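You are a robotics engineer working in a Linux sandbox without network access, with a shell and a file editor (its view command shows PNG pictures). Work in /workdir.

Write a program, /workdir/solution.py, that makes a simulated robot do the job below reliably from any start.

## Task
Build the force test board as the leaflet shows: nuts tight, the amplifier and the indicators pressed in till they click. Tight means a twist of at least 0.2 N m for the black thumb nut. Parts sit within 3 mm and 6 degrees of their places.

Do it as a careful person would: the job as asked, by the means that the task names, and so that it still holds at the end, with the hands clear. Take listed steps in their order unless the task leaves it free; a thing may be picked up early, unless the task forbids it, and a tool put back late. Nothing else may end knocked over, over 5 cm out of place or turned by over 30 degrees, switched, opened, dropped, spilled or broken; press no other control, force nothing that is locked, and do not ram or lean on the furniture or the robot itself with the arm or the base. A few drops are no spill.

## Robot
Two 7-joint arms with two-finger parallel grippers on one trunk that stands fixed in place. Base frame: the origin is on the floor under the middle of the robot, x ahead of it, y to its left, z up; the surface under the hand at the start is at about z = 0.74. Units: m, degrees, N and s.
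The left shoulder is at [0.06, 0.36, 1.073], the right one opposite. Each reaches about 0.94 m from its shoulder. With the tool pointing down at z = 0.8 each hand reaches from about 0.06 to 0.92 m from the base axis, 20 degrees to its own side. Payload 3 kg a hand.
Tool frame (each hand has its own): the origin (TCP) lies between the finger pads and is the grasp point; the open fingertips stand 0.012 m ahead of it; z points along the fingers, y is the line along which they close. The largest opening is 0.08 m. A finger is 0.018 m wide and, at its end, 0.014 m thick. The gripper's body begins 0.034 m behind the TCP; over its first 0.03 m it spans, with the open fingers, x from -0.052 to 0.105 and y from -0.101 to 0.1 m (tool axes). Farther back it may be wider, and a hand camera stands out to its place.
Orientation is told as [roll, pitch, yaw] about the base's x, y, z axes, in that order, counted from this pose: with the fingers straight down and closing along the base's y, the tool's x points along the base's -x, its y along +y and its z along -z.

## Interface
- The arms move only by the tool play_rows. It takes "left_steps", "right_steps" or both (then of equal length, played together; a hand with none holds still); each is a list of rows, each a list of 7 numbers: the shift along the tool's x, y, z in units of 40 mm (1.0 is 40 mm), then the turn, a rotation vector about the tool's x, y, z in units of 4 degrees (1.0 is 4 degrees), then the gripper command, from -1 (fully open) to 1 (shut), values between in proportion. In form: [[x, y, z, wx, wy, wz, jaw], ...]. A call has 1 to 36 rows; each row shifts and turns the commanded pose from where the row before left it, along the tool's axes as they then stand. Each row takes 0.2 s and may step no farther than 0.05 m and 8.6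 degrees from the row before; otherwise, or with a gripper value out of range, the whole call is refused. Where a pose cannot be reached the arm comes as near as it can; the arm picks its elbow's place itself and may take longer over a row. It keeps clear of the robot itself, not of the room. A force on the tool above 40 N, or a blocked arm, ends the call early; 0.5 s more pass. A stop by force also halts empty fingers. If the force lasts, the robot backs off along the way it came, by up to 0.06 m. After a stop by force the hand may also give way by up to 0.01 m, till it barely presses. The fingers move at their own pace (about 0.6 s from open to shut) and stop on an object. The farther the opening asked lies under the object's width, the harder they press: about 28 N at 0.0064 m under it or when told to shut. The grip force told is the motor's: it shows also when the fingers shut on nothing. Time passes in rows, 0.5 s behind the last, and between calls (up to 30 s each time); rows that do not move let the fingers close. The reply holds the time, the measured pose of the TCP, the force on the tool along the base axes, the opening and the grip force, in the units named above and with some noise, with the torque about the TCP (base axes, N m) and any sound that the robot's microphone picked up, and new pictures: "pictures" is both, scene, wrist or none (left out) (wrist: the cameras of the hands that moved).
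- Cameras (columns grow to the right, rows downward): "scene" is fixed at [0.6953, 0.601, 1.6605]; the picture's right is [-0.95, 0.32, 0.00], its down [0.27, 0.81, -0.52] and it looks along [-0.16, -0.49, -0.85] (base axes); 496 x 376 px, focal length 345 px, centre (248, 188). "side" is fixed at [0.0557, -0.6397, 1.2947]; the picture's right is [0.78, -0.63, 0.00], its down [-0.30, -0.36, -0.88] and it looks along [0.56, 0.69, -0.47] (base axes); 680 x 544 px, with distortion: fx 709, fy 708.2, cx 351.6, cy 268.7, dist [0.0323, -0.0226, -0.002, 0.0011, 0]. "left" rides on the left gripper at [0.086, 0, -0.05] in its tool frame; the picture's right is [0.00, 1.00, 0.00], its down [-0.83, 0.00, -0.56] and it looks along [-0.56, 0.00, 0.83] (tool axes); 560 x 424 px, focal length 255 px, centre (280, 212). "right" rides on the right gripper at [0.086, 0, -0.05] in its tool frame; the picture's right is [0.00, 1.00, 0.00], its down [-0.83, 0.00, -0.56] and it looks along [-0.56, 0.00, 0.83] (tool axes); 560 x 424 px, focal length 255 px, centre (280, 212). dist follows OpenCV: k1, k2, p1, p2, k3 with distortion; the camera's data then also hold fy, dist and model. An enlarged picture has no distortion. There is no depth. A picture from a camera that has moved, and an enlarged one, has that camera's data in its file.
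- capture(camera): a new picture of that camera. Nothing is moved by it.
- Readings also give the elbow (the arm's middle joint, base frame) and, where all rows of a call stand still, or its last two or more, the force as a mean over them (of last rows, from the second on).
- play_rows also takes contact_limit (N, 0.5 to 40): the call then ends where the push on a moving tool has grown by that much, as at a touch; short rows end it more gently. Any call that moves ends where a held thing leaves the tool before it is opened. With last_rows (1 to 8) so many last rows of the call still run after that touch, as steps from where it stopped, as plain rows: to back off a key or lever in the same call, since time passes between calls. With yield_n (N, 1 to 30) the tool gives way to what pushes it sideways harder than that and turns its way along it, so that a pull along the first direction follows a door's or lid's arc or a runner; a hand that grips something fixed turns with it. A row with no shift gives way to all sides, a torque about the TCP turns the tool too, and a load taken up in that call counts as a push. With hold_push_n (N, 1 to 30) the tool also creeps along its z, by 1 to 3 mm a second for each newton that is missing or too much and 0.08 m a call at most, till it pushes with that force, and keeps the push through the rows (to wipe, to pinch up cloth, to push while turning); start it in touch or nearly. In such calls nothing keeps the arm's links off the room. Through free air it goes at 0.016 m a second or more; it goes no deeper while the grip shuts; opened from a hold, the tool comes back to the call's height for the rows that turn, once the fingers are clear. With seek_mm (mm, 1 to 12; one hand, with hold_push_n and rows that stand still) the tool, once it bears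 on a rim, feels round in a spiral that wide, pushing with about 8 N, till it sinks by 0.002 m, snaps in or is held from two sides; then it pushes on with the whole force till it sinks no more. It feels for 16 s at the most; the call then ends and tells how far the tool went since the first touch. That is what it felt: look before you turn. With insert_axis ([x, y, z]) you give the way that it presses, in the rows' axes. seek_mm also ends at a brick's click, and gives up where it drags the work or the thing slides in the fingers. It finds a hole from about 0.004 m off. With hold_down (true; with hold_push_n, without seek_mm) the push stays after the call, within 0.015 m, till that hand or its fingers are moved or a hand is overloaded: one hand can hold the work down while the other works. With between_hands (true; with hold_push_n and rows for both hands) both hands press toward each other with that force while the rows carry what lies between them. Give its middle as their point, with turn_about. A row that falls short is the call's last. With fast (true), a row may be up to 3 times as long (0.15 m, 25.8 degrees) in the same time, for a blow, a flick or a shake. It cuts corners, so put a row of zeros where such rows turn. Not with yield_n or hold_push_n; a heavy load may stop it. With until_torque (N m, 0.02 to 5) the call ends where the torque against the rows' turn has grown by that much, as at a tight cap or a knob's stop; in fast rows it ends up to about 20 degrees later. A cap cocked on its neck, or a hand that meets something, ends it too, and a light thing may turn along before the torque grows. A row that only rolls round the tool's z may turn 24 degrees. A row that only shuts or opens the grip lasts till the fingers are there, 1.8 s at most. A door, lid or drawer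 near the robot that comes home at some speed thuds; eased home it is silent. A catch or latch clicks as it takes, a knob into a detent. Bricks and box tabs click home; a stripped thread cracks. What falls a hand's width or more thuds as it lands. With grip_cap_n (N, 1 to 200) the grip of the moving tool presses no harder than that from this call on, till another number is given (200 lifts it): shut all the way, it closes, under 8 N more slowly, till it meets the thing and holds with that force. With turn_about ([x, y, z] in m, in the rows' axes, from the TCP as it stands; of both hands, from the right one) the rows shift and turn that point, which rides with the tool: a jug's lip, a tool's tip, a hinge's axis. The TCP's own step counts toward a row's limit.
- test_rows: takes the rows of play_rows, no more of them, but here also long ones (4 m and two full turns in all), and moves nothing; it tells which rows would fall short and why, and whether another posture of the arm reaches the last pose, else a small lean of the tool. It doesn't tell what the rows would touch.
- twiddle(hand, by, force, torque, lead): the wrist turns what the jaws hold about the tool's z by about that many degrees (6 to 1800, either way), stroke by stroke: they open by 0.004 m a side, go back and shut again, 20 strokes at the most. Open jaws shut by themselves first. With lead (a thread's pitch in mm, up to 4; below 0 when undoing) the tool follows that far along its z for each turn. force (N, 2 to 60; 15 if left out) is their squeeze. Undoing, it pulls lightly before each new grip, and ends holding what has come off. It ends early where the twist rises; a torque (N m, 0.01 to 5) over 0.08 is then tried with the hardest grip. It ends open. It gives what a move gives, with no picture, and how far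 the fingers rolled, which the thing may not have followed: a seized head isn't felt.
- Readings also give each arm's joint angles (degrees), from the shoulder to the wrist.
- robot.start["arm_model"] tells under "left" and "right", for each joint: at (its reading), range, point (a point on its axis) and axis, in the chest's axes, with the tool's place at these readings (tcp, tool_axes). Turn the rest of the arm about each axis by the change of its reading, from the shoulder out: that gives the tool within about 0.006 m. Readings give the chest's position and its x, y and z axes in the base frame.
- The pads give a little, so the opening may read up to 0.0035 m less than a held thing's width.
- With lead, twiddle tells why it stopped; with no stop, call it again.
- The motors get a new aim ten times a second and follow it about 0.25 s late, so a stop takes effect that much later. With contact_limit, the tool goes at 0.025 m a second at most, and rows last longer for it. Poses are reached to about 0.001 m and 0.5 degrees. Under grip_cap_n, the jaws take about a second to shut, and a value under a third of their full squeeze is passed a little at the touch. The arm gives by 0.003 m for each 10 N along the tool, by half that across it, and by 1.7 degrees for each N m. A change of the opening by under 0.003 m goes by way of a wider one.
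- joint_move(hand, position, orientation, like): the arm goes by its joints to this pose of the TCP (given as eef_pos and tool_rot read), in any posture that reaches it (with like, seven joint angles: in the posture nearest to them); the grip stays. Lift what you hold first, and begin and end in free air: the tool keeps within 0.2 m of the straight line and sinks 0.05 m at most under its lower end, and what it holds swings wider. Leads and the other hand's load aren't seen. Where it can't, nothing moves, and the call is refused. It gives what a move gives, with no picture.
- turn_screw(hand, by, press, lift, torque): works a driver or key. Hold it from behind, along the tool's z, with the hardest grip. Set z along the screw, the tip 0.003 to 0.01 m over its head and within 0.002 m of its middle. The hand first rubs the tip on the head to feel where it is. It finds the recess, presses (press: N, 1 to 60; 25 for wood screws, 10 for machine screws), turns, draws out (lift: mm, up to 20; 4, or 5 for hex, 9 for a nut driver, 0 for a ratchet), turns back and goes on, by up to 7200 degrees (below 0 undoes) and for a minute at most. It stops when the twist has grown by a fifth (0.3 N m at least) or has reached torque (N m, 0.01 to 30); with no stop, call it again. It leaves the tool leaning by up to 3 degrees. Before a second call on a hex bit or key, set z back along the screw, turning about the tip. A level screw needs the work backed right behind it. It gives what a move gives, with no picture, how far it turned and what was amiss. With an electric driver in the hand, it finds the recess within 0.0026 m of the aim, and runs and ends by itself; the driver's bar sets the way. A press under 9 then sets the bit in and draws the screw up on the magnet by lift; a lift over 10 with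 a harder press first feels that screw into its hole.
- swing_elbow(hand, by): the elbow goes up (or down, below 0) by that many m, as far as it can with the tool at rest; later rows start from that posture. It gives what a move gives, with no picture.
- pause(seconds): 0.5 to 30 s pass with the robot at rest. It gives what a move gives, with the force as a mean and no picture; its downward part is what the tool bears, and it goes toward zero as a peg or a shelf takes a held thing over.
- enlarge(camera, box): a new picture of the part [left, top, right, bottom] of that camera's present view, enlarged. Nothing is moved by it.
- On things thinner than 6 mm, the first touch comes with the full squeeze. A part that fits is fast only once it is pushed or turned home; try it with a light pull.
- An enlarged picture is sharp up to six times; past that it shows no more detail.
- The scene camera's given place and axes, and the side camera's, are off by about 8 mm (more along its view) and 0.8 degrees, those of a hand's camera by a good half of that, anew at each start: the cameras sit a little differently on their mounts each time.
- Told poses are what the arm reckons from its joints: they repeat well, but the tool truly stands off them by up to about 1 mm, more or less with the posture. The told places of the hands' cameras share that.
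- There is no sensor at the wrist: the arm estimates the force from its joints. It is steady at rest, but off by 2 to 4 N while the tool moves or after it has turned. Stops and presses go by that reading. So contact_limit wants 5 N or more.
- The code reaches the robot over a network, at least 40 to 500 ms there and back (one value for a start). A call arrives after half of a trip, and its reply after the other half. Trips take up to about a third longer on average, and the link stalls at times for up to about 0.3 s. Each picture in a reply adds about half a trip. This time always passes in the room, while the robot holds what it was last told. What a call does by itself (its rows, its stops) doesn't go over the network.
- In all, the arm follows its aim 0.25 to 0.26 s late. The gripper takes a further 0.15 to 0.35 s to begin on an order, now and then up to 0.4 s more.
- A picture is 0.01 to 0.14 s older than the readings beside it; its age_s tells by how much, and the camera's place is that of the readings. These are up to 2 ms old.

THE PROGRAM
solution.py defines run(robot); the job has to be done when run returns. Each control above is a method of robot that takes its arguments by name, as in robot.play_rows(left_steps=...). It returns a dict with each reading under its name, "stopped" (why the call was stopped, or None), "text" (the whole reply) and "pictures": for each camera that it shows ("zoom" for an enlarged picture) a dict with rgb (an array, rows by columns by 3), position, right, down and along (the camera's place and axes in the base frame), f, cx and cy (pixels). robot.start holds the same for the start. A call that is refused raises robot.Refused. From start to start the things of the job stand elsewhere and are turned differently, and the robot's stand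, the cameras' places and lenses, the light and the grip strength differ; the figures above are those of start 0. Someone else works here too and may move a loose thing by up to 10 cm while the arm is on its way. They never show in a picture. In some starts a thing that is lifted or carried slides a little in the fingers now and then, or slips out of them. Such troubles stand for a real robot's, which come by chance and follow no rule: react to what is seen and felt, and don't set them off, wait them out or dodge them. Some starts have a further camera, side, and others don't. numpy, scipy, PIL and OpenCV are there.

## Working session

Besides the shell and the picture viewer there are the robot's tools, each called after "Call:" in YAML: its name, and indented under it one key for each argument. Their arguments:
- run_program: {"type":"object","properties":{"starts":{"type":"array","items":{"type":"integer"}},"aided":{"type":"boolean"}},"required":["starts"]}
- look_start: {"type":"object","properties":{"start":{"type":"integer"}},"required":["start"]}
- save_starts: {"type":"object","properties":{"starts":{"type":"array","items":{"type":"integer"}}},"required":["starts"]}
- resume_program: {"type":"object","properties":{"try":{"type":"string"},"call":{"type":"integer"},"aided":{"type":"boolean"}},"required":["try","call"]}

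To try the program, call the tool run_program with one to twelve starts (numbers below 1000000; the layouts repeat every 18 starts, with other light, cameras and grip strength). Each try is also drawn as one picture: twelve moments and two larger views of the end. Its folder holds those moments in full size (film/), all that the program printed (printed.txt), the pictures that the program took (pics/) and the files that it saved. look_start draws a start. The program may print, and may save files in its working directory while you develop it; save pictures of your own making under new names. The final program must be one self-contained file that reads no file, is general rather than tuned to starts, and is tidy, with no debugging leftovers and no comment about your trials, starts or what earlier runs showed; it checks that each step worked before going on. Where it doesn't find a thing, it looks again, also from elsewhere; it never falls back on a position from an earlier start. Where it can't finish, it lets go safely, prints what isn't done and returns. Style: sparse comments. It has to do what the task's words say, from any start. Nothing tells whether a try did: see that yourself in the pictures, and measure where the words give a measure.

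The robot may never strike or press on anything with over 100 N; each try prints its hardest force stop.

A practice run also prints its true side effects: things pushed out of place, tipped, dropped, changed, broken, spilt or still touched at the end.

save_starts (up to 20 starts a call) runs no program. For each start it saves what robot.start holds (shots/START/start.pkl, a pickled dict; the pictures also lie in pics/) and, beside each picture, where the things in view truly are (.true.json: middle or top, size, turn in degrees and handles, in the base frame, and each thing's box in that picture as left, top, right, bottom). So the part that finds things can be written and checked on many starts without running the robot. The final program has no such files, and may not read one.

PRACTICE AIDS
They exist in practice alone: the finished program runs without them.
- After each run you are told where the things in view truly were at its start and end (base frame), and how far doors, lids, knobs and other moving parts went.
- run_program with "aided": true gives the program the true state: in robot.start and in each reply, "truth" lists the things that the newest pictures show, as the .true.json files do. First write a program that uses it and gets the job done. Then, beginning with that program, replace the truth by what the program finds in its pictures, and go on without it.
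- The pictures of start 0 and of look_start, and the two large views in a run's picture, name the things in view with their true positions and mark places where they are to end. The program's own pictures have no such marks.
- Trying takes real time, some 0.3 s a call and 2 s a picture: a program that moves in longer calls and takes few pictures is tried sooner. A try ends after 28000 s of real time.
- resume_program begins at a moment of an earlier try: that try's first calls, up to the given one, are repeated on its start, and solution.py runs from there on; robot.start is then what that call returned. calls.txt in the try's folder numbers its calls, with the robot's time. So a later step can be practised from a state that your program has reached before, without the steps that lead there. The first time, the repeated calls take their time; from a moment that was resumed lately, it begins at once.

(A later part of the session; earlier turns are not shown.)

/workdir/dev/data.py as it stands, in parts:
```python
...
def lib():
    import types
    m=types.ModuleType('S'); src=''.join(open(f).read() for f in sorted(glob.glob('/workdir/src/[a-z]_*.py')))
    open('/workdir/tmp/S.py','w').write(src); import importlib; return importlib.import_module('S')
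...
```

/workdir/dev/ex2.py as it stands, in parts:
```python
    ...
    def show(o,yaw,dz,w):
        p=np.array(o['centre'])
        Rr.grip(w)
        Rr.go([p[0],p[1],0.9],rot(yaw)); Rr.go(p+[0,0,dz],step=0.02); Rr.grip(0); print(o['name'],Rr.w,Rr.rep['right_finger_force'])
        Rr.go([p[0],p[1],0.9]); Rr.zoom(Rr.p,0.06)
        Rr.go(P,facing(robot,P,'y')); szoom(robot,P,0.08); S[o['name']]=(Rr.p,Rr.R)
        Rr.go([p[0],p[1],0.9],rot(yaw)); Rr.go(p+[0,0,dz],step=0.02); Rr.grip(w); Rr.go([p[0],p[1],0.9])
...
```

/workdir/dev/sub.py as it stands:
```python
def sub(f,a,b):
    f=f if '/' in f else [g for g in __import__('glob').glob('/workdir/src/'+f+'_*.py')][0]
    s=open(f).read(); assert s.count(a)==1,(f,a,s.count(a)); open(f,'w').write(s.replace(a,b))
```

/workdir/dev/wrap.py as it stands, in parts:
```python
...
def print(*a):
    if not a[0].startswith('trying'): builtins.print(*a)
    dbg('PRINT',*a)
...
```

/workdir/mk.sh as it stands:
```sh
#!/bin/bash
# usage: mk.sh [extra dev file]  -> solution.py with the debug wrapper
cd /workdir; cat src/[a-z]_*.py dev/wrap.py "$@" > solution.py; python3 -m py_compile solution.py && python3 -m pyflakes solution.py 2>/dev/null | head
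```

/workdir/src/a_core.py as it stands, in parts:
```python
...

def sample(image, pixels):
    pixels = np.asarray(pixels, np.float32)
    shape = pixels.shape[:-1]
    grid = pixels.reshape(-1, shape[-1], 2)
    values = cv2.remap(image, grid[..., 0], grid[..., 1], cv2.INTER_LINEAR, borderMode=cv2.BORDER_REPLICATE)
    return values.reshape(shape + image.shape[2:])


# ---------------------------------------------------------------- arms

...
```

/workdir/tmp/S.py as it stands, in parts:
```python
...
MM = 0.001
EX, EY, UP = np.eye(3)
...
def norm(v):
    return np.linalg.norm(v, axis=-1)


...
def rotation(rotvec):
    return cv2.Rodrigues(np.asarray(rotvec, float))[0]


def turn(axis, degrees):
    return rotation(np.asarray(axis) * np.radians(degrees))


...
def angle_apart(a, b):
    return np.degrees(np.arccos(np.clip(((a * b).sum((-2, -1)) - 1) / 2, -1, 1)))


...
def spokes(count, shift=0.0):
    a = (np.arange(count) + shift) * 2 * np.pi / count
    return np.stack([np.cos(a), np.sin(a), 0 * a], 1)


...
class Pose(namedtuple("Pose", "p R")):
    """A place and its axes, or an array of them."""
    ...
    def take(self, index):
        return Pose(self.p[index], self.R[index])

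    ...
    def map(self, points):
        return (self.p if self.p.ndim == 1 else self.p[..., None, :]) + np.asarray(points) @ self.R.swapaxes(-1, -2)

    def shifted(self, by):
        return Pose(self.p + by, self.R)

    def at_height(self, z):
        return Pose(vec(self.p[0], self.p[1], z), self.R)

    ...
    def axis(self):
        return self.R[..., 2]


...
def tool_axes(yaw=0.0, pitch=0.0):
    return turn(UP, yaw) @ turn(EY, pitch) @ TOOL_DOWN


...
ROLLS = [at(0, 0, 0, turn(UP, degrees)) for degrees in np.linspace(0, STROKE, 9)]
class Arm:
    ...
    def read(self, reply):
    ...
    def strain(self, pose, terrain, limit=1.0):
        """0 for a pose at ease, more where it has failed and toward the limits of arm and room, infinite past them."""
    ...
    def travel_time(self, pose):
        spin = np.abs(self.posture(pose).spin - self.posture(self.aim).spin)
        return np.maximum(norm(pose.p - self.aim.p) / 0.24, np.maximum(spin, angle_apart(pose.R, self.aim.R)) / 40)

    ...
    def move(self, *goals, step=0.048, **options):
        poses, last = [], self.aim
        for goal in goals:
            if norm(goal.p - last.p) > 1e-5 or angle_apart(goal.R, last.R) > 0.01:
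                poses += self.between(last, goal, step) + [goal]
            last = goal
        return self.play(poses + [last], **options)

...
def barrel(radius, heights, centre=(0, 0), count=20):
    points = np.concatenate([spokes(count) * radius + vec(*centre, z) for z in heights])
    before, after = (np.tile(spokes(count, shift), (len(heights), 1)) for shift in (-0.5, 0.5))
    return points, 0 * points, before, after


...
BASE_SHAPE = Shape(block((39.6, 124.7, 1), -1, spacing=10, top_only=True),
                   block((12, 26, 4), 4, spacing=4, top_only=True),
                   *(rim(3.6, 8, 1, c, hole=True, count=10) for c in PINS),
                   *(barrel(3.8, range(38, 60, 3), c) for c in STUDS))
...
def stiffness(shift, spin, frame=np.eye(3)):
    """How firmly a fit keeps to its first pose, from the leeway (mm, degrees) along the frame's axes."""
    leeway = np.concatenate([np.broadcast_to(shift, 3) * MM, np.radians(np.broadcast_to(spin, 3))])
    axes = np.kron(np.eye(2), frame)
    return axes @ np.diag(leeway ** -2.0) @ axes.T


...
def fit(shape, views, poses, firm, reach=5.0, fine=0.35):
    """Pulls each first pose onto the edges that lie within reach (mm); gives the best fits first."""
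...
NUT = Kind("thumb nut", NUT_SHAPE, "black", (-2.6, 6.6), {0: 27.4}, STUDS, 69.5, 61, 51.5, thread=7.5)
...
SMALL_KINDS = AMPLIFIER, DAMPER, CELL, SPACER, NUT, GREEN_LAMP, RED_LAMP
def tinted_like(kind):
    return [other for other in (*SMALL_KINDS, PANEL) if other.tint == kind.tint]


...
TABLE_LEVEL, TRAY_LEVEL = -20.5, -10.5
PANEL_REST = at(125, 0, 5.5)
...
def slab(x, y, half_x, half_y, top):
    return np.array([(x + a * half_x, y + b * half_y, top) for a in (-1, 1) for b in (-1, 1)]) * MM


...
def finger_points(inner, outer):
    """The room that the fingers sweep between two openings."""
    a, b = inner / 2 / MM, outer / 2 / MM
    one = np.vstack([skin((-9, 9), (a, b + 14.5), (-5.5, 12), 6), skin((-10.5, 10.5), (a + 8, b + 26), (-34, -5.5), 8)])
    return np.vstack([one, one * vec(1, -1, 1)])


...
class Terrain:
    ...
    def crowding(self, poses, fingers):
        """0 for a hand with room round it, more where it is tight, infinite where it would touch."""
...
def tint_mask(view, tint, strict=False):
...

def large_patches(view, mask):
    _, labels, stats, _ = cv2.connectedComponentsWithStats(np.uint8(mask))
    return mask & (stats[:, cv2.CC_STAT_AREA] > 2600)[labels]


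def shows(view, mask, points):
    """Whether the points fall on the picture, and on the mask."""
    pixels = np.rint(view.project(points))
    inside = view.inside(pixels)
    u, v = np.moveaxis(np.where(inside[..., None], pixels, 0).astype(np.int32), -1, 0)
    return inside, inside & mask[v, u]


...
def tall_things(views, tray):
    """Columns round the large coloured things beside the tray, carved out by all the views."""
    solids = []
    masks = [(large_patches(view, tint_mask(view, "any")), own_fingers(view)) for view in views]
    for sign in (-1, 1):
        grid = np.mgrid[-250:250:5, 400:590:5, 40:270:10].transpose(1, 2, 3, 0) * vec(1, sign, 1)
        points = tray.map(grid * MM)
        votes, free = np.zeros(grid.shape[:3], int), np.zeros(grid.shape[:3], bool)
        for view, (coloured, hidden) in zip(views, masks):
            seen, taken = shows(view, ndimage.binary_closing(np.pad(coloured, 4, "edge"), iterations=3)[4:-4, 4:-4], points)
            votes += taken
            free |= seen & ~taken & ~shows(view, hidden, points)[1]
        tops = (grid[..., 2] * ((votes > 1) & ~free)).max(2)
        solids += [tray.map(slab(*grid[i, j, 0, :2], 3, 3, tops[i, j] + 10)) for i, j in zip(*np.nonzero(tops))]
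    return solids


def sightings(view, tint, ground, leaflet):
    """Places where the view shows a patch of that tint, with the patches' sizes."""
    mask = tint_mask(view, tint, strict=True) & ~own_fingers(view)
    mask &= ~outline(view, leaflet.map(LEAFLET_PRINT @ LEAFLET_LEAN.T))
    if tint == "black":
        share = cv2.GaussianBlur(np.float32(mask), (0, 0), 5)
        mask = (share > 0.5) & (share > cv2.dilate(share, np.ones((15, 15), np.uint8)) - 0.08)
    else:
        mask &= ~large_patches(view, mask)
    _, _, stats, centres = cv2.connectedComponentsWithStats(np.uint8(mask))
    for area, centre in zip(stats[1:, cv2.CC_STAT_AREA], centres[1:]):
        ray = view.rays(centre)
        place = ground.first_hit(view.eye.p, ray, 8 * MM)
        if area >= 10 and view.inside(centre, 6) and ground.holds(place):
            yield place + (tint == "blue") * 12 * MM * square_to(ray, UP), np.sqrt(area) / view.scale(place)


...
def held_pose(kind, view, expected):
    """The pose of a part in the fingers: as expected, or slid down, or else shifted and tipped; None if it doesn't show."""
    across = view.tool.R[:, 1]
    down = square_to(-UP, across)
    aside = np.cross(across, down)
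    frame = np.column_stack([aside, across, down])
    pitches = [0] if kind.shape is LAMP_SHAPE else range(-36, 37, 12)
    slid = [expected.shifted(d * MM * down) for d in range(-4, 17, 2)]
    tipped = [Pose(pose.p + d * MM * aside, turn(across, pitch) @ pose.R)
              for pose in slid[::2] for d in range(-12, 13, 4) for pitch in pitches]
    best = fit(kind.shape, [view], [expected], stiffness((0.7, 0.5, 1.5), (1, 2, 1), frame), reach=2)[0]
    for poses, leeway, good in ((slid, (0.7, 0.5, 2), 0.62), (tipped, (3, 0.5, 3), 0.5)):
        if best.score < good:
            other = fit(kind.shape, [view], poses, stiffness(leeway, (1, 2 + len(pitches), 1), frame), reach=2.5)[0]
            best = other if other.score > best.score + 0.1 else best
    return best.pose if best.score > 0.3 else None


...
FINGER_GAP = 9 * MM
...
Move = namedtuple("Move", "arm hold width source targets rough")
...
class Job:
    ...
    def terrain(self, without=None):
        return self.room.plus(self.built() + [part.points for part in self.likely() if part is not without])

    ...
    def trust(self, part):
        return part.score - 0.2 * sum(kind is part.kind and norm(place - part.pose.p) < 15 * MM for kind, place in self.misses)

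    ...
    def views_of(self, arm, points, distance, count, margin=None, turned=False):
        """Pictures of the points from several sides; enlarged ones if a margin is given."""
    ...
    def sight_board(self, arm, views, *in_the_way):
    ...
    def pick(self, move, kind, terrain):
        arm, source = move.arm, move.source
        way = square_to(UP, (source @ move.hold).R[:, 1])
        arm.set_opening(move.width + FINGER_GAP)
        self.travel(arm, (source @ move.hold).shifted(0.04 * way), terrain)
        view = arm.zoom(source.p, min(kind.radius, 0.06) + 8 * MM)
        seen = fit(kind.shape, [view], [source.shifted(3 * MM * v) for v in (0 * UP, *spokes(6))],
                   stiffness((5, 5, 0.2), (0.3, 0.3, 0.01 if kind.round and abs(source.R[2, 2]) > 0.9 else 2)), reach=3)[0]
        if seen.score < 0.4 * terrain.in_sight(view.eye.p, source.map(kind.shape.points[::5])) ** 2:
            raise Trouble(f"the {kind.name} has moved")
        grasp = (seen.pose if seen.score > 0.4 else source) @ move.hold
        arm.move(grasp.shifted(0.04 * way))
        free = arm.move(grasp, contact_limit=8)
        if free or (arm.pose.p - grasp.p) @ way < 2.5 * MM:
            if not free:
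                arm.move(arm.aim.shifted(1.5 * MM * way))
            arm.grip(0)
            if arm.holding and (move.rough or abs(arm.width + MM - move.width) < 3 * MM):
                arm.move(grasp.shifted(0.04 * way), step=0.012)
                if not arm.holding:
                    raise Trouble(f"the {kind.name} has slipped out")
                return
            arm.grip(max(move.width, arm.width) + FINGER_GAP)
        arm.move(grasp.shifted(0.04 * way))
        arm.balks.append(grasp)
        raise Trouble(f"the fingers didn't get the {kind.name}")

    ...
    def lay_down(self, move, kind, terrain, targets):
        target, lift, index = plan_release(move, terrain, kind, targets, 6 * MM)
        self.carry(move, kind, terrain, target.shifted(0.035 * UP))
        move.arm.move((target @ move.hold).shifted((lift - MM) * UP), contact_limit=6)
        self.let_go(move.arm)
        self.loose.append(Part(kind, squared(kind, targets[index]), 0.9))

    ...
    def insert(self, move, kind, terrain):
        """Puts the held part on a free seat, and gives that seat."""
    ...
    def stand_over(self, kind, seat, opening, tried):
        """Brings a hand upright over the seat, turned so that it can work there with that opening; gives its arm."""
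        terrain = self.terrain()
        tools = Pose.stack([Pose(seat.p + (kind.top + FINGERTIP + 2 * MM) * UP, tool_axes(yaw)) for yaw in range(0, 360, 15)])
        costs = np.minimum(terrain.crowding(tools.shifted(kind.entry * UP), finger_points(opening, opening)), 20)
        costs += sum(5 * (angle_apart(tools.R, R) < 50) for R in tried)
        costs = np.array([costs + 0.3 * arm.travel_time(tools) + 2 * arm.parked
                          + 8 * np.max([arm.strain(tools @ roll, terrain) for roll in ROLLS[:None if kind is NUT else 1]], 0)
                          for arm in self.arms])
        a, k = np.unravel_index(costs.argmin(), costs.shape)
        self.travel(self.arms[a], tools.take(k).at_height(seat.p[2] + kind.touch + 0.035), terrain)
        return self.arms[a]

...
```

```bash
cd /workdir; grep -v " board pic" runs/023_start80/log.txt | cut -c1-200
```

```text
 841.1 INSPECT green indicator ([43.4 -437.1 -9.2] t0 h0 y0) s0.90 -> amplifier ([42.3 -440.8 -9.9] t97 h-95 y179) s-0.00 green indicator ([43.3 -437.1 -9.2] t0 h7 y-160) s0.85 [1, 2] 
 841.1  plan right w14 pitch41 at [-4.8 -0.0 9.9] tilt41 yaw35  to None strain 0.0 crowd 0.5
 853.0  pick pic[3] s0.73 d[-0.6 -0.3 -0.0] 0.0deg w12.6 g34 
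 858.4  hand pic4 s0.78 moved [-0.2 0.0 0.3] 0.1deg
 858.4  lined [576.2 107.5 819.1] tilt41 yaw134 lift 2.5 i 0
 864.8    > r [576.8 107.3 820.0] F [0.4, -2.6, 3.3] w12.6 heard: snap
 864.8  let go [576.8 107.3 820.0] w12.6 click True
 866.6    > r [576.7 107.4 820.1] F [0.8, -1.9, 1.9] w21.5 heard: pop
 870.6  gauge green indicator 0 pic[5] s0.76 d[0.3 0.2 0.2] 0.0deg h 0.2
 870.6 DONE green indicator 0 
 881.3 INSPECT red indicator ([-61.0 -11.1 -0.0] t0 h0 y0) s0.90 -> red indicator ([-60.9 -11.5 0.8] t0 h-11 y-148) s0.88 [6, 7] 
 881.3  plan right w14 pitch10 at [-0.2 -0.0 8.7] tilt10 yaw-178  to None strain 0.3 crowd 0.0
 900.7  pick pic[8] s0.62 d[0.5 0.2 -0.0] 0.0deg w12.9 g36 
 903.3  hand pic9 s0.78 moved [-0.1 0.1 -0.7] 0.2deg
 903.3  lined [601.8 131.9 816.1] tilt10 yaw-166 lift 4.5 i 1
 909.5  let go [602.7 132.0 818.4] w12.9 click False
 914.5  gauge red indicator 1 pic[10] s0.70 d[0.0 0.1 0.9] 0.1deg h 0.9
 914.5  press
 919.0    > r [603.5 132.2 832.4] F [-1.4, -0.6, -1.3] w0.0 heard: snap | stopped in row 8 (right hand): TOUCH
 922.0  gauge red indicator 1 pic[11] s0.68 d[-0.1 -0.0 -0.1] 0.0deg h -0.1
 922.0 DONE red indicator 1 
 927.7 INSPECT red indicator ([-52.0 -384.1 -0.0] t0 h0 y0) s0.90 -> red indicator ([-52.1 -384.3 0.8] t0 h111 y-125) s0.93 [12, 13] 
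 927.7  plan right w14 pitch0 at [-0.0 -0.0 7.2] tilt0 yaw-65  to None strain 0.8 crowd 0.0
 944.9  pick pic[14] s0.66 d[-0.3 1.0 -0.0] 0.0deg w12.9 g36 
 950.9  hand pic15 s0.70 moved [0.0 0.0 0.4] 0.3deg
 950.9  lined [578.9 159.5 815.7] tilt0 yaw89 lift 3.5 i 0
 957.1  let go [579.4 159.5 817.2] w12.9 click False
 961.7  gauge red indicator 0 pic[16] s0.81 d[0.4 -0.1 1.5] 0.1deg h 1.5
 961.7  press
 966.2    > r [579.4 160.1 832.1] F [1.6, -1.7, 1.3] w0.0 heard: snap
 969.2  gauge red indicator 0 pic[17] s0.76 d[0.2 -0.3 0.2] 0.0deg h 0.2
 969.2 DONE red indicator 0 
 971.4  gauge red indicator 2 pic[18] s0.75 d[0.1 0.0 -0.1] 0.0deg h -0.1
 971.4  press
 983.5  gauge red indicator 2 pic[19] s0.77 d[0.2 0.0 -0.1] 0.0deg h -0.1
 983.5  press
 987.6    > r [602.2 78.2 832.2] F [1.4, -1.8, 2.1] w0.0 stopped in row 9 (right hand): TOUCH
 995.5  gauge red indicator 2 pic[20] s0.75 d[0.1 0.0 -0.1] 0.0deg h -0.1
 995.5 DONE red indicator 2 
 997.5  gauge red indicator 3 pic[21] s0.74 d[0.1 0.1 0.0] 0.0deg h 0.0
 997.5  press
1001.7    > r [578.2 51.6 832.3] F [1.6, 0.6, -1.2] w0.0 heard: snap | stopped in row 10 (right hand): TOUCH
1004.7  gauge red indicator 3 pic[22] s0.76 d[0.2 -0.0 -0.2] 0.0deg h -0.2
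1004.7 DONE red indicator 3 
1006.9  gauge green indicator 0 pic[23] s0.76 d[0.2 0.1 0.2] 0.0deg h 0.2
1006.9  press
1011.2    > r [578.9 105.4 832.2] F [-0.8, -1.6, 4.2] w0.0 heard: snap
1014.2  gauge green indicator 0 pic[24] s0.74 d[0.2 -0.1 0.2] 0.0deg h 0.2
1014.2 DONE green indicator 0 
1016.1  gauge red indicator 1 pic[25] s0.72 d[0.1 0.1 -0.1] 0.0deg h -0.1
1016.1  press
1020.4    > r [603.5 132.4 832.4] F [-0.9, -0.7, 0.3] w0.0 stopped in row 10 (right hand): TOUCH
1028.2  gauge red indicator 1 pic[26] s0.75 d[0.1 0.1 -0.1] 0.0deg h -0.1
1028.2  press
1040.3  gauge red indicator 1 pic[27] s0.74 d[0.2 0.0 0.3] 0.0deg h 0.3
1040.3 DONE red indicator 1 
1042.2  gauge red indicator 0 pic[28] s0.75 d[0.2 0.0 0.0] 0.1deg h 0.0
1042.2  press
1054.3  gauge red indicator 0 pic[29] s0.76 d[0.2 0.0 0.2] 0.1deg h 0.2
1054.3  press
1066.2  gauge red indicator 0 pic[30] s0.76 d[0.2 0.1 0.2] 0.1deg h 0.2
1066.2 DONE red indicator 0 
1066.2 PRINT The board is built.
1071.2 END cpu 8.441 MB 186
```

```bash
cd /workdir && python3 - <<'EOF'
import sys; sys.path.insert(0,'dev')
from sub import sub
sub('g','''        """A pop means that some part has left its catch, though it may look seated."""
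''','''        """A pop means that some part has left its catch, though it may look seated."""
        print("heard a pop: pressing the parts home again")
''')
EOF
cat src/[a-z]_*.py > tmp/final.py; python3 - <<'EOF'
import ast,re,collections
s=open('/workdir/tmp/final.py').read(); t=ast.parse(s)
defs=[]
for n in ast.walk(t):
    if isinstance(n,(ast.FunctionDef,ast.ClassDef)): defs.append(n.name)
for n in t.body:
    if isinstance(n,ast.Assign):
        defs+= [x.id for tg in n.targets for x in ast.walk(tg) if isinstance(x,ast.Name)]
    if isinstance(n,(ast.Import,ast.ImportFrom)): defs+=[(a.asname or a.name) for a in n.names]
print('unused top:',[d for d in defs if len(re.findall(r'\b%s\b'%d,s))<2])
for f in ast.walk(t):
    if isinstance(f,ast.FunctionDef):
        st={x.id for x in ast.walk(f) if isinstance(x,ast.Name) and isinstance(x.ctx,ast.Store)}|{a.arg for a in f.args.args}
        ld={x.id for x in ast.walk(f) if isinstance(x,ast.Name) and isinstance(x.ctx,ast.Load)}
        u=st-ld-{'_','self'}
        if u: print('unused in',f.name,u)
attrs=collections.Counter(x.attr for x in ast.walk(t) if isinstance(x,ast.Attribute) and isinstance(x.ctx,ast.Load))
print('attrs never read',{x.attr for x in ast.walk(t) if isinstance(x,ast.Attribute) and isinstance(x.ctx,ast.Store) and x.attr not in attrs})
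L=s.split('\n'); print(len(L),'lines; >130:',sum(len(l)>130 for l in L),'>120:',sum(len(l)>120 for l in L),'max',max(map(len,L)))
for i,l in enumerate(L):
    if len(l)>130: print(i+1,len(l),l.strip()[:170])
EOF
```

```text
unused top: ['sample', 'run', '__matmul__']
unused in large_patches {'view'}
attrs never read set()
1730 lines; >130: 7 >120: 35 max 143
698 134 return [foot.map(slab(x + 100, 0, 100, 211, z + 2)) for x, z in zip(steps * LEAFLET_LEAN[0, 2], (steps + 3) * LEAFLET_LEAN[2, 2])]
1058 135 for x, level, ys in ((-160, TABLE_LEVEL, range(-330, 331, 30)), (-50, TRAY_LEVEL, (*range(-350, -170, 15), *range(180, 360, 15)))):
1101 134 drops = [[place, terrain.rest(kind.shape, place @ at(0, 0, 0, turn(EY, 10)))][:1 + (place.axis[2] < 0.5)] for place in places]
1105 131 onward = [min(direct, *((up + down).min() + rest for down, rest in zip(downs, onward))) for up, direct in zip(ups, onward)]
1116 134 """The best pose for the held part on a target, the lift (if possible, up to most) that the hand needs there, and which target."""
1235 132 return sorted((part for part in self.loose if part.kind in kinds and self.trust(part) > 0.25), key=self.trust, reverse=True)
1364 143 base = fit(BASE_SHAPE, near, [tray.at_height(panel.p[2] - PANEL_REST.p[2]).shifted(way * r * MM) for way in spokes(8) for r in (1, 6)],
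```

```bash
cd /workdir && python3 - <<'EOF'
import sys,re; sys.path.insert(0,'dev')
from sub import sub
s=open('src/a_core.py').read()
a=s.index('def sample(image'); b=s.index('# ---------------------------------------------------------------- arms')
open('src/a_core.py','w').write(s[:a]+s[b:])
sub('e','def large_patches(view, mask):','def large_patches(mask):')
sub('e','large_patches(view, tint_mask(view, "any"))','large_patches(tint_mask(view, "any"))')
sub('e','~large_patches(view, mask)','~large_patches(mask)')
EOF
cat src/[a-z]_*.py > tmp/final.py; python3 - <<'EOF'
L=open('/workdir/tmp/final.py').read().split('\n')
for i,l in enumerate(L):
    if len(l)>120: print(i+1,len(l),repr(l))
EOF
```

```text
137 121 '    """A hand camera\'s picture, taken with the tool at tcp; mount corrects its seat on the hand, and cast its colours."""'
262 121 '            poses = [Pose(a.p + t * (b.p - a.p), rotation(lean_a + t * (lean_b - lean_a)) @ tool_axes(yaw_a + t * twist))'
449 121 'AMPLIFIER_SHAPE = Shape(block((14.4, 25.2, 8.75), 3.75, spacing=4), *(barrel(2.8, (-10.5, -8.5, -6.5), c) for c in PINS),'
640 125 '        spins = np.array([turn(EY, flip) @ turn(UP, 360 / turns * k) for flip in (0, 180)[:1 + flips] for k in range(turns)])'
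690 134 '    return [foot.map(slab(x + 100, 0, 100, 211, z + 2)) for x, z in zip(steps * LEAFLET_LEAN[0, 2], (steps + 3) * LEAFLET_LEAN[2, 2])]'
812 124 '    return {"red": red > 0.5, "green": (red < -0.27) & (blue < 0.16), "brass": (blue < -0.43) & (np.abs(red - 0.17) < 0.25),'
861 124 '            seen, taken = shows(view, ndimage.binary_closing(np.pad(coloured, 4, "edge"), iterations=3)[4:-4, 4:-4], points)'
915 126 '    return kind is PANEL or any((tinted & covered).sum() > LEAST_TINT[kind.tint] * covered.sum() for tinted, covered in masks)'
940 124 '    """The pose of a part in the fingers: as expected, or slid down, or else shifted and tipped; None if it doesn\'t show."""'
968 127 '            kinds = [kind for kind in SMALL_KINDS if kind.tint == tint and (tint != "green" or kind.round == (size < 24 * MM))]'
1009 121 '            rows.append((Pose(-R @ vec(x, 0, z) * MM, R), np.ptp(kind.shape.points[:, 2]), 1.5 + 0.1 * abs(x) + 0.1 * z))'
1043 127 '        costs[:, chosen] = strains[:, reached] + terrain.crowding(tools.take(chosen), finger_points(width, width + FINGER_GAP))'
1050 135 '    for x, level, ys in ((-160, TABLE_LEVEL, range(-330, 331, 30)), (-50, TRAY_LEVEL, (*range(-350, -170, 15), *range(180, 360, 15)))):'
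1083 123 '    """The best way to bring the part to one of the goals, or else to a resting place on the way; None if there is none."""'
1087 128 '    picks += np.array([0.5 * arm.parked + 0.15 * arm.travel_time(sources.take(np.s_[:, None]) @ options.poses) for arm in arms])'
1093 134 '        drops = [[place, terrain.rest(kind.shape, place @ at(0, 0, 0, turn(EY, 10)))][:1 + (place.axis[2] < 0.5)] for place in places]'
1097 131 '        onward = [min(direct, *((up + down).min() + rest for down, rest in zip(downs, onward))) for up, direct in zip(ups, onward)]'
1104 121 '    return Move(arms[a], options.poses.take(g), options.widths[g], sources.take(picks[a, :, g].argmin()), targets, False)'
1108 134 '    """The best pose for the held part on a target, the lift (if possible, up to most) that the hand needs there, and which target."""'
1113 121 '        crowding = terrain.crowding(tools.shifted(lift * UP), fingers) + 2 * lift / most + 1.5 * max(lift - most, 0) / MM'
1116 122 '    costs += move.arm.strain(tools, terrain, limit=1.2) + 0.3 * move.arm.travel_time(tools) + 2.5 * (1 + tools.axis[:, 2])'
1171 127 '        chosen.append(np.argmin(cost + 0.3 * np.maximum(40 - apart, 0) + (-0.05 if turned else 0.06) * np.minimum(twist, 110)))'
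1224 127 '        return part.score - 0.2 * sum(kind is part.kind and norm(place - part.pose.p) < 15 * MM for kind, place in self.misses)'
1227 132 '        return sorted((part for part in self.loose if part.kind in kinds and self.trust(part) > 0.25), key=self.trust, reverse=True)'
1244 129 '            if norm(off.p[:2]) < 3 * MM and off.p[2] < part.kind.touch and angle_apart(off.R, part.kind.likenesses.R).min() < 20:'
1252 123 '        points = np.vstack([finger_points(*sorted((arm.width, arm.width if arm.holding else 0.04 * (1 - arm.jaw)))), load])'
1356 143 '        base = fit(BASE_SHAPE, near, [tray.at_height(panel.p[2] - PANEL_REST.p[2]).shifted(way * r * MM) for way in spokes(8) for r in (1, 6)],'
1381 125 '        self.take_stock([view for arm in sorted(self.arms, key=lambda arm: arm.parked) for view in self.sweep(arm, forward)])'
1394 128 '        found = max((recognise(kind, views, part.pose, ground) for kind in tinted_like(part.kind)), key=lambda part: part.score)'
1429 123 '                   stiffness((5, 5, 0.2), (0.3, 0.3, 0.01 if kind.round and abs(source.R[2, 2]) > 0.9 else 2)), reach=3)[0]'
1509 126 '        tools = Pose.stack([Pose(seat.p + (kind.top + FINGERTIP + 2 * MM) * UP, tool_axes(yaw)) for yaw in range(0, 360, 15)])'
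1513 125 '                          + 8 * np.max([arm.strain(tools @ roll, terrain) for roll in ROLLS[:None if kind is NUT else 1]], 0)'
1593 122 '            spare = [kind for kind in tinted_like(wanted[0]) if len(self.candidates([kind])) > len(self.free_seats(kind))]'
1626 122 '            self.sight_board(move.arm, self.views_of(move.arm, self.board.map(slab(0, 0, 40, 125, 30)), 0.26, 2, 10 * MM))'
1630 121 '            return self.lay_down(move, kind, terrain, move.targets) if move.targets else self.insert(move, kind, terrain)'
```

```bash
cd /workdir && cp tmp/final.py tmp/before.py && python3 - <<'EOF'
import sys,glob
files={f:open(f).read() for f in sorted(glob.glob('/workdir/src/[a-z]_*.py'))}
def rep(a,b):
    hit=[f for f in files if a in files[f]]; assert len(hit)==1 and files[hit[0]].count(a)==1,(a,hit)
    files[hit[0]]=files[hit[0]].replace(a,b)
def brk(a,b,n): rep(a+' '+b,a+'\n'+' '*n+b)
rep("mount corrects its seat on the hand, and cast its colours.","mount corrects its seat, and cast its colours.")
brk("poses = [Pose(a.p + t * (b.p - a.p),","rotation(lean_a + t",26)
brk("3.75, spacing=4),","*(barrel(2.8",24)
brk("turn(UP, 360 / turns * k)","for flip in",26)
brk("[foot.map(slab(x + 100, 0, 100, 211, z + 2))","for x, z in zip",12)
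brk('"green": (red < -0.27) & (blue < 0.16),','"brass"',12)
rep('''            seen, taken = shows(view, ndimage.binary_closing(np.pad(coloured, 4, "edge"), iterations=3)[4:-4, 4:-4], points)
''','''            closed = ndimage.binary_closing(np.pad(coloured, 4, "edge"), iterations=3)[4:-4, 4:-4]
            seen, taken = shows(view, closed, points)
''')
brk("LEAST_TINT[kind.tint] * covered.sum()","for tinted, covered in masks",32)
rep("The pose of a part in the fingers: as expected, or slid down, or else shifted and tipped; None if it doesn't show.","The pose of a held part: as expected, slid down, or shifted and tipped; None if it doesn't show.")
brk("kinds = [kind for kind in SMALL_KINDS","if kind.tint == tint",21)
brk("np.ptp(kind.shape.points[:, 2]),","1.5 + 0.1",25)
rep('''        costs[:, chosen] = strains[:, reached] + terrain.crowding(tools.take(chosen), finger_points(width, width + FINGER_GAP))
''','''        fingers = finger_points(width, width + FINGER_GAP)
        costs[:, chosen] = strains[:, reached] + terrain.crowding(tools.take(chosen), fingers)
''')
brk("range(-330, 331, 30)),","(-50, TRAY_LEVEL",25)
rep("The best way to bring the part to one of the goals, or else to a resting place on the way; None if there is none.","The best way to bring the part to one of the goals, or else to a resting place on the way, or None.")
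brk("@ options.poses)","for arm in arms])",23)
brk("[:1 + (place.axis[2] < 0.5)]","for place in places]",17)
brk("zip(downs, onward)))","for up, direct",18)
rep('''    return Move(arms[a], options.poses.take(g), options.widths[g], sources.take(picks[a, :, g].argmin()), targets, False)
''','''    source = sources.take(picks[a, :, g].argmin())
    return Move(arms[a], options.poses.take(g), options.widths[g], source, targets, False)
''')
rep("The best pose for the held part on a target, the lift (if possible, up to most) that the hand needs there, and which target.","The held part's best pose on a target, the lift (if possible up to most) that the hand needs, and which target.")
rep('''        crowding = terrain.crowding(tools.shifted(lift * UP), fingers) + 2 * lift / most + 1.5 * max(lift - most, 0) / MM
''','''        crowding = (terrain.crowding(tools.shifted(lift * UP), fingers)
                    + 2 * lift / most + 1.5 * max(lift - most, 0) / MM)
''')
rep('''    costs += move.arm.strain(tools, terrain, limit=1.2) + 0.3 * move.arm.travel_time(tools) + 2.5 * (1 + tools.axis[:, 2])
''','''    costs += (move.arm.strain(tools, terrain, limit=1.2) + 0.3 * move.arm.travel_time(tools)
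              + 2.5 * (1 + tools.axis[:, 2]))
''')
brk("np.maximum(40 - apart, 0)","+ (-0.05 if turned",32)
rep('''        return part.score - 0.2 * sum(kind is part.kind and norm(place - part.pose.p) < 15 * MM for kind, place in self.misses)
''','''        misses = sum(kind is part.kind and norm(place - part.pose.p) < 15 * MM for kind, place in self.misses)
        return part.score - 0.2 * misses
''')
brk("self.trust(part) > 0.25),","key=self.trust",22)
rep('''            if norm(off.p[:2]) < 3 * MM and off.p[2] < part.kind.touch and angle_apart(off.R, part.kind.likenesses.R).min() < 20:
''','''            askew = angle_apart(off.R, part.kind.likenesses.R).min()
            if norm(off.p[:2]) < 3 * MM and off.p[2] < part.kind.touch and askew < 20:
''')
rep('''        points = np.vstack([finger_points(*sorted((arm.width, arm.width if arm.holding else 0.04 * (1 - arm.jaw)))), load])
''','''        openings = sorted((arm.width, arm.width if arm.holding else 0.04 * (1 - arm.jaw)))
        points = np.vstack([finger_points(*openings), load])
''')
rep('''        base = fit(BASE_SHAPE, near, [tray.at_height(panel.p[2] - PANEL_REST.p[2]).shifted(way * r * MM) for way in spokes(8) for r in (1, 6)],
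''','''        tray = tray.at_height(panel.p[2] - PANEL_REST.p[2])
        base = fit(BASE_SHAPE, near, [tray.shifted(way * r * MM) for way in spokes(8) for r in (1, 6)],
''')
brk("key=lambda arm: arm.parked)","for view in self.sweep",25)
brk("for kind in tinted_like(part.kind)),","key=lambda part",20)
rep('''        seen = fit(kind.shape, [view], [source.shifted(3 * MM * v) for v in (0 * UP, *spokes(6))],
                   stiffness((5, 5, 0.2), (0.3, 0.3, 0.01 if kind.round and abs(source.R[2, 2]) > 0.9 else 2)), reach=3)[0]
''','''        spin = 0.01 if kind.round and abs(source.R[2, 2]) > 0.9 else 2
        seen = fit(kind.shape, [view], [source.shifted(3 * MM * v) for v in (0 * UP, *spokes(6))],
                   stiffness((5, 5, 0.2), (0.3, 0.3, spin)), reach=3)[0]
''')
brk("UP, tool_axes(yaw))","for yaw in range(0, 360, 15)])",28)
rep('''        costs = np.array([costs + 0.3 * arm.travel_time(tools) + 2 * arm.parked
                          + 8 * np.max([arm.strain(tools @ roll, terrain) for roll in ROLLS[:None if kind is NUT else 1]], 0)
''','''        rolls = ROLLS if kind is NUT else ROLLS[:1]
        costs = np.array([costs + 0.3 * arm.travel_time(tools) + 2 * arm.parked
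                          + 8 * np.max([arm.strain(tools @ roll, terrain) for roll in rolls], 0)
''')
brk("spare = [kind for kind in tinted_like(wanted[0])","if len(self.candidates",21)
rep('''            self.sight_board(move.arm, self.views_of(move.arm, self.board.map(slab(0, 0, 40, 125, 30)), 0.26, 2, 10 * MM))
''','''            corners = self.board.map(slab(0, 0, 40, 125, 30))
            self.sight_board(move.arm, self.views_of(move.arm, corners, 0.26, 2, 10 * MM))
''')
rep('''            return self.lay_down(move, kind, terrain, move.targets) if move.targets else self.insert(move, kind, terrain)
''','''            if move.targets:
                return self.lay_down(move, kind, terrain, move.targets)
            return self.insert(move, kind, terrain)
''')
for f,s in files.items(): open(f,'w').write(s)
EOF
cat src/[a-z]_*.py > tmp/final.py; awk 'length>120' tmp/final.py; python3 - <<'EOF'
import ast,difflib
a,b=(ast.unparse(ast.parse(open('/workdir/tmp/%s.py'%n).read())).split('\n') for n in ('before','final'))
for l in difflib.unified_diff(a,b,n=0,lineterm=''):
    if l[0] in '+-': print(l[:230])
EOF
```

```text
    """The held part's best pose on a target, the lift (if possible up to most) that the hand needs, and which target."""
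--- 
+++ 
-    """A hand camera's picture, taken with the tool at tcp; mount corrects its seat on the hand, and cast its colours."""
+    """A hand camera's picture, taken with the tool at tcp; mount corrects its seat, and cast its colours."""
-            seen, taken = shows(view, ndimage.binary_closing(np.pad(coloured, 4, 'edge'), iterations=3)[4:-4, 4:-4], points)
+            closed = ndimage.binary_closing(np.pad(coloured, 4, 'edge'), iterations=3)[4:-4, 4:-4]
+            seen, taken = shows(view, closed, points)
-    """The pose of a part in the fingers: as expected, or slid down, or else shifted and tipped; None if it doesn't show."""
+    """The pose of a held part: as expected, slid down, or shifted and tipped; None if it doesn't show."""
-        costs[:, chosen] = strains[:, reached] + terrain.crowding(tools.take(chosen), finger_points(width, width + FINGER_GAP))
+        fingers = finger_points(width, width + FINGER_GAP)
+        costs[:, chosen] = strains[:, reached] + terrain.crowding(tools.take(chosen), fingers)
-    """The best way to bring the part to one of the goals, or else to a resting place on the way; None if there is none."""
+    """The best way to bring the part to one of the goals, or else to a resting place on the way, or None."""
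-    return Move(arms[a], options.poses.take(g), options.widths[g], sources.take(picks[a, :, g].argmin()), targets, False)
+    source = sources.take(picks[a, :, g].argmin())
+    return Move(arms[a], options.poses.take(g), options.widths[g], source, targets, False)
-    """The best pose for the held part on a target, the lift (if possible, up to most) that the hand needs there, and which target."""
+    """The held part's best pose on a target, the lift (if possible up to most) that the hand needs, and which target."""
-        return part.score - 0.2 * sum((kind is part.kind and norm(place - part.pose.p) < 15 * MM for kind, place in self.misses))
+        misses = sum((kind is part.kind and norm(place - part.pose.p) < 15 * MM for kind, place in self.misses))
+        return part.score - 0.2 * misses
-            if norm(off.p[:2]) < 3 * MM and off.p[2] < part.kind.touch and (angle_apart(off.R, part.kind.likenesses.R).min() < 20):
+            askew = angle_apart(off.R, part.kind.likenesses.R).min()
+            if norm(off.p[:2]) < 3 * MM and off.p[2] < part.kind.touch and (askew < 20):
-        points = np.vstack([finger_points(*sorted((arm.width, arm.width if arm.holding else 0.04 * (1 - arm.jaw)))), load])
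+        openings = sorted((arm.width, arm.width if arm.holding else 0.04 * (1 - arm.jaw)))
+        points = np.vstack([finger_points(*openings), load])
-        base = fit(BASE_SHAPE, near, [tray.at_height(panel.p[2] - PANEL_REST.p[2]).shifted(way * r * MM) for way in spokes(8) for r in (1, 6)], stiffness((20, 20, 0.3), (0.02, 0.02, 3)), fine=0.8)[0]
+        tray = tray.at_height(panel.p[2] - PANEL_REST.p[2])
+        base = fit(BASE_SHAPE, near, [tray.shifted(way * r * MM) for way in spokes(8) for r in (1, 6)], stiffness((20, 20, 0.3), (0.02, 0.02, 3)), fine=0.8)[0]
-        seen = fit(kind.shape, [view], [source.shifted(3 * MM * v) for v in (0 * UP, *spokes(6))], stiffness((5, 5, 0.2), (0.3, 0.3, 0.01 if kind.round and abs(source.R[2, 2]) > 0.9 else 2)), reach=3)[0]
+        spin = 0.01 if kind.round and abs(source.R[2, 2]) > 0.9 else 2
+        seen = fit(kind.shape, [view], [source.shifted(3 * MM * v) for v in (0 * UP, *spokes(6))], stiffness((5, 5, 0.2), (0.3, 0.3, spin)), reach=3)[0]
-        costs = np.array([costs + 0.3 * arm.travel_time(tools) + 2 * arm.parked + 8 * np.max([arm.strain(tools @ roll, terrain) for roll in ROLLS[:None if kind is NUT else 1]], 0) for arm in self.arms])
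+        rolls = ROLLS if kind is NUT else ROLLS[:1]
+        costs = np.array([costs + 0.3 * arm.travel_time(tools) + 2 * arm.parked + 8 * np.max([arm.strain(tools @ roll, terrain) for roll in rolls], 0) for arm in self.arms])
-            self.sight_board(move.arm, self.views_of(move.arm, self.board.map(slab(0, 0, 40, 125, 30)), 0.26, 2, 10 * MM))
+            corners = self.board.map(slab(0, 0, 40, 125, 30))
+            self.sight_board(move.arm, self.views_of(move.arm, corners, 0.26, 2, 10 * MM))
-            return self.lay_down(move, kind, terrain, move.targets) if move.targets else self.insert(move, kind, terrain)
+            if move.targets:
+                return self.lay_down(move, kind, terrain, move.targets)
+            return self.insert(move, kind, terrain)
```

```bash
cd /workdir && python3 - <<'EOF'
import sys; sys.path.insert(0,'dev')
from sub import sub
sub('f',"the lift (if possible up to most) that the hand needs, and which target.","the lift (at best up to most) that the hand needs, and which target.")
EOF
rm -rf src_024; cp -r src src_024; ./mk.sh
```

```text
(no output)
```

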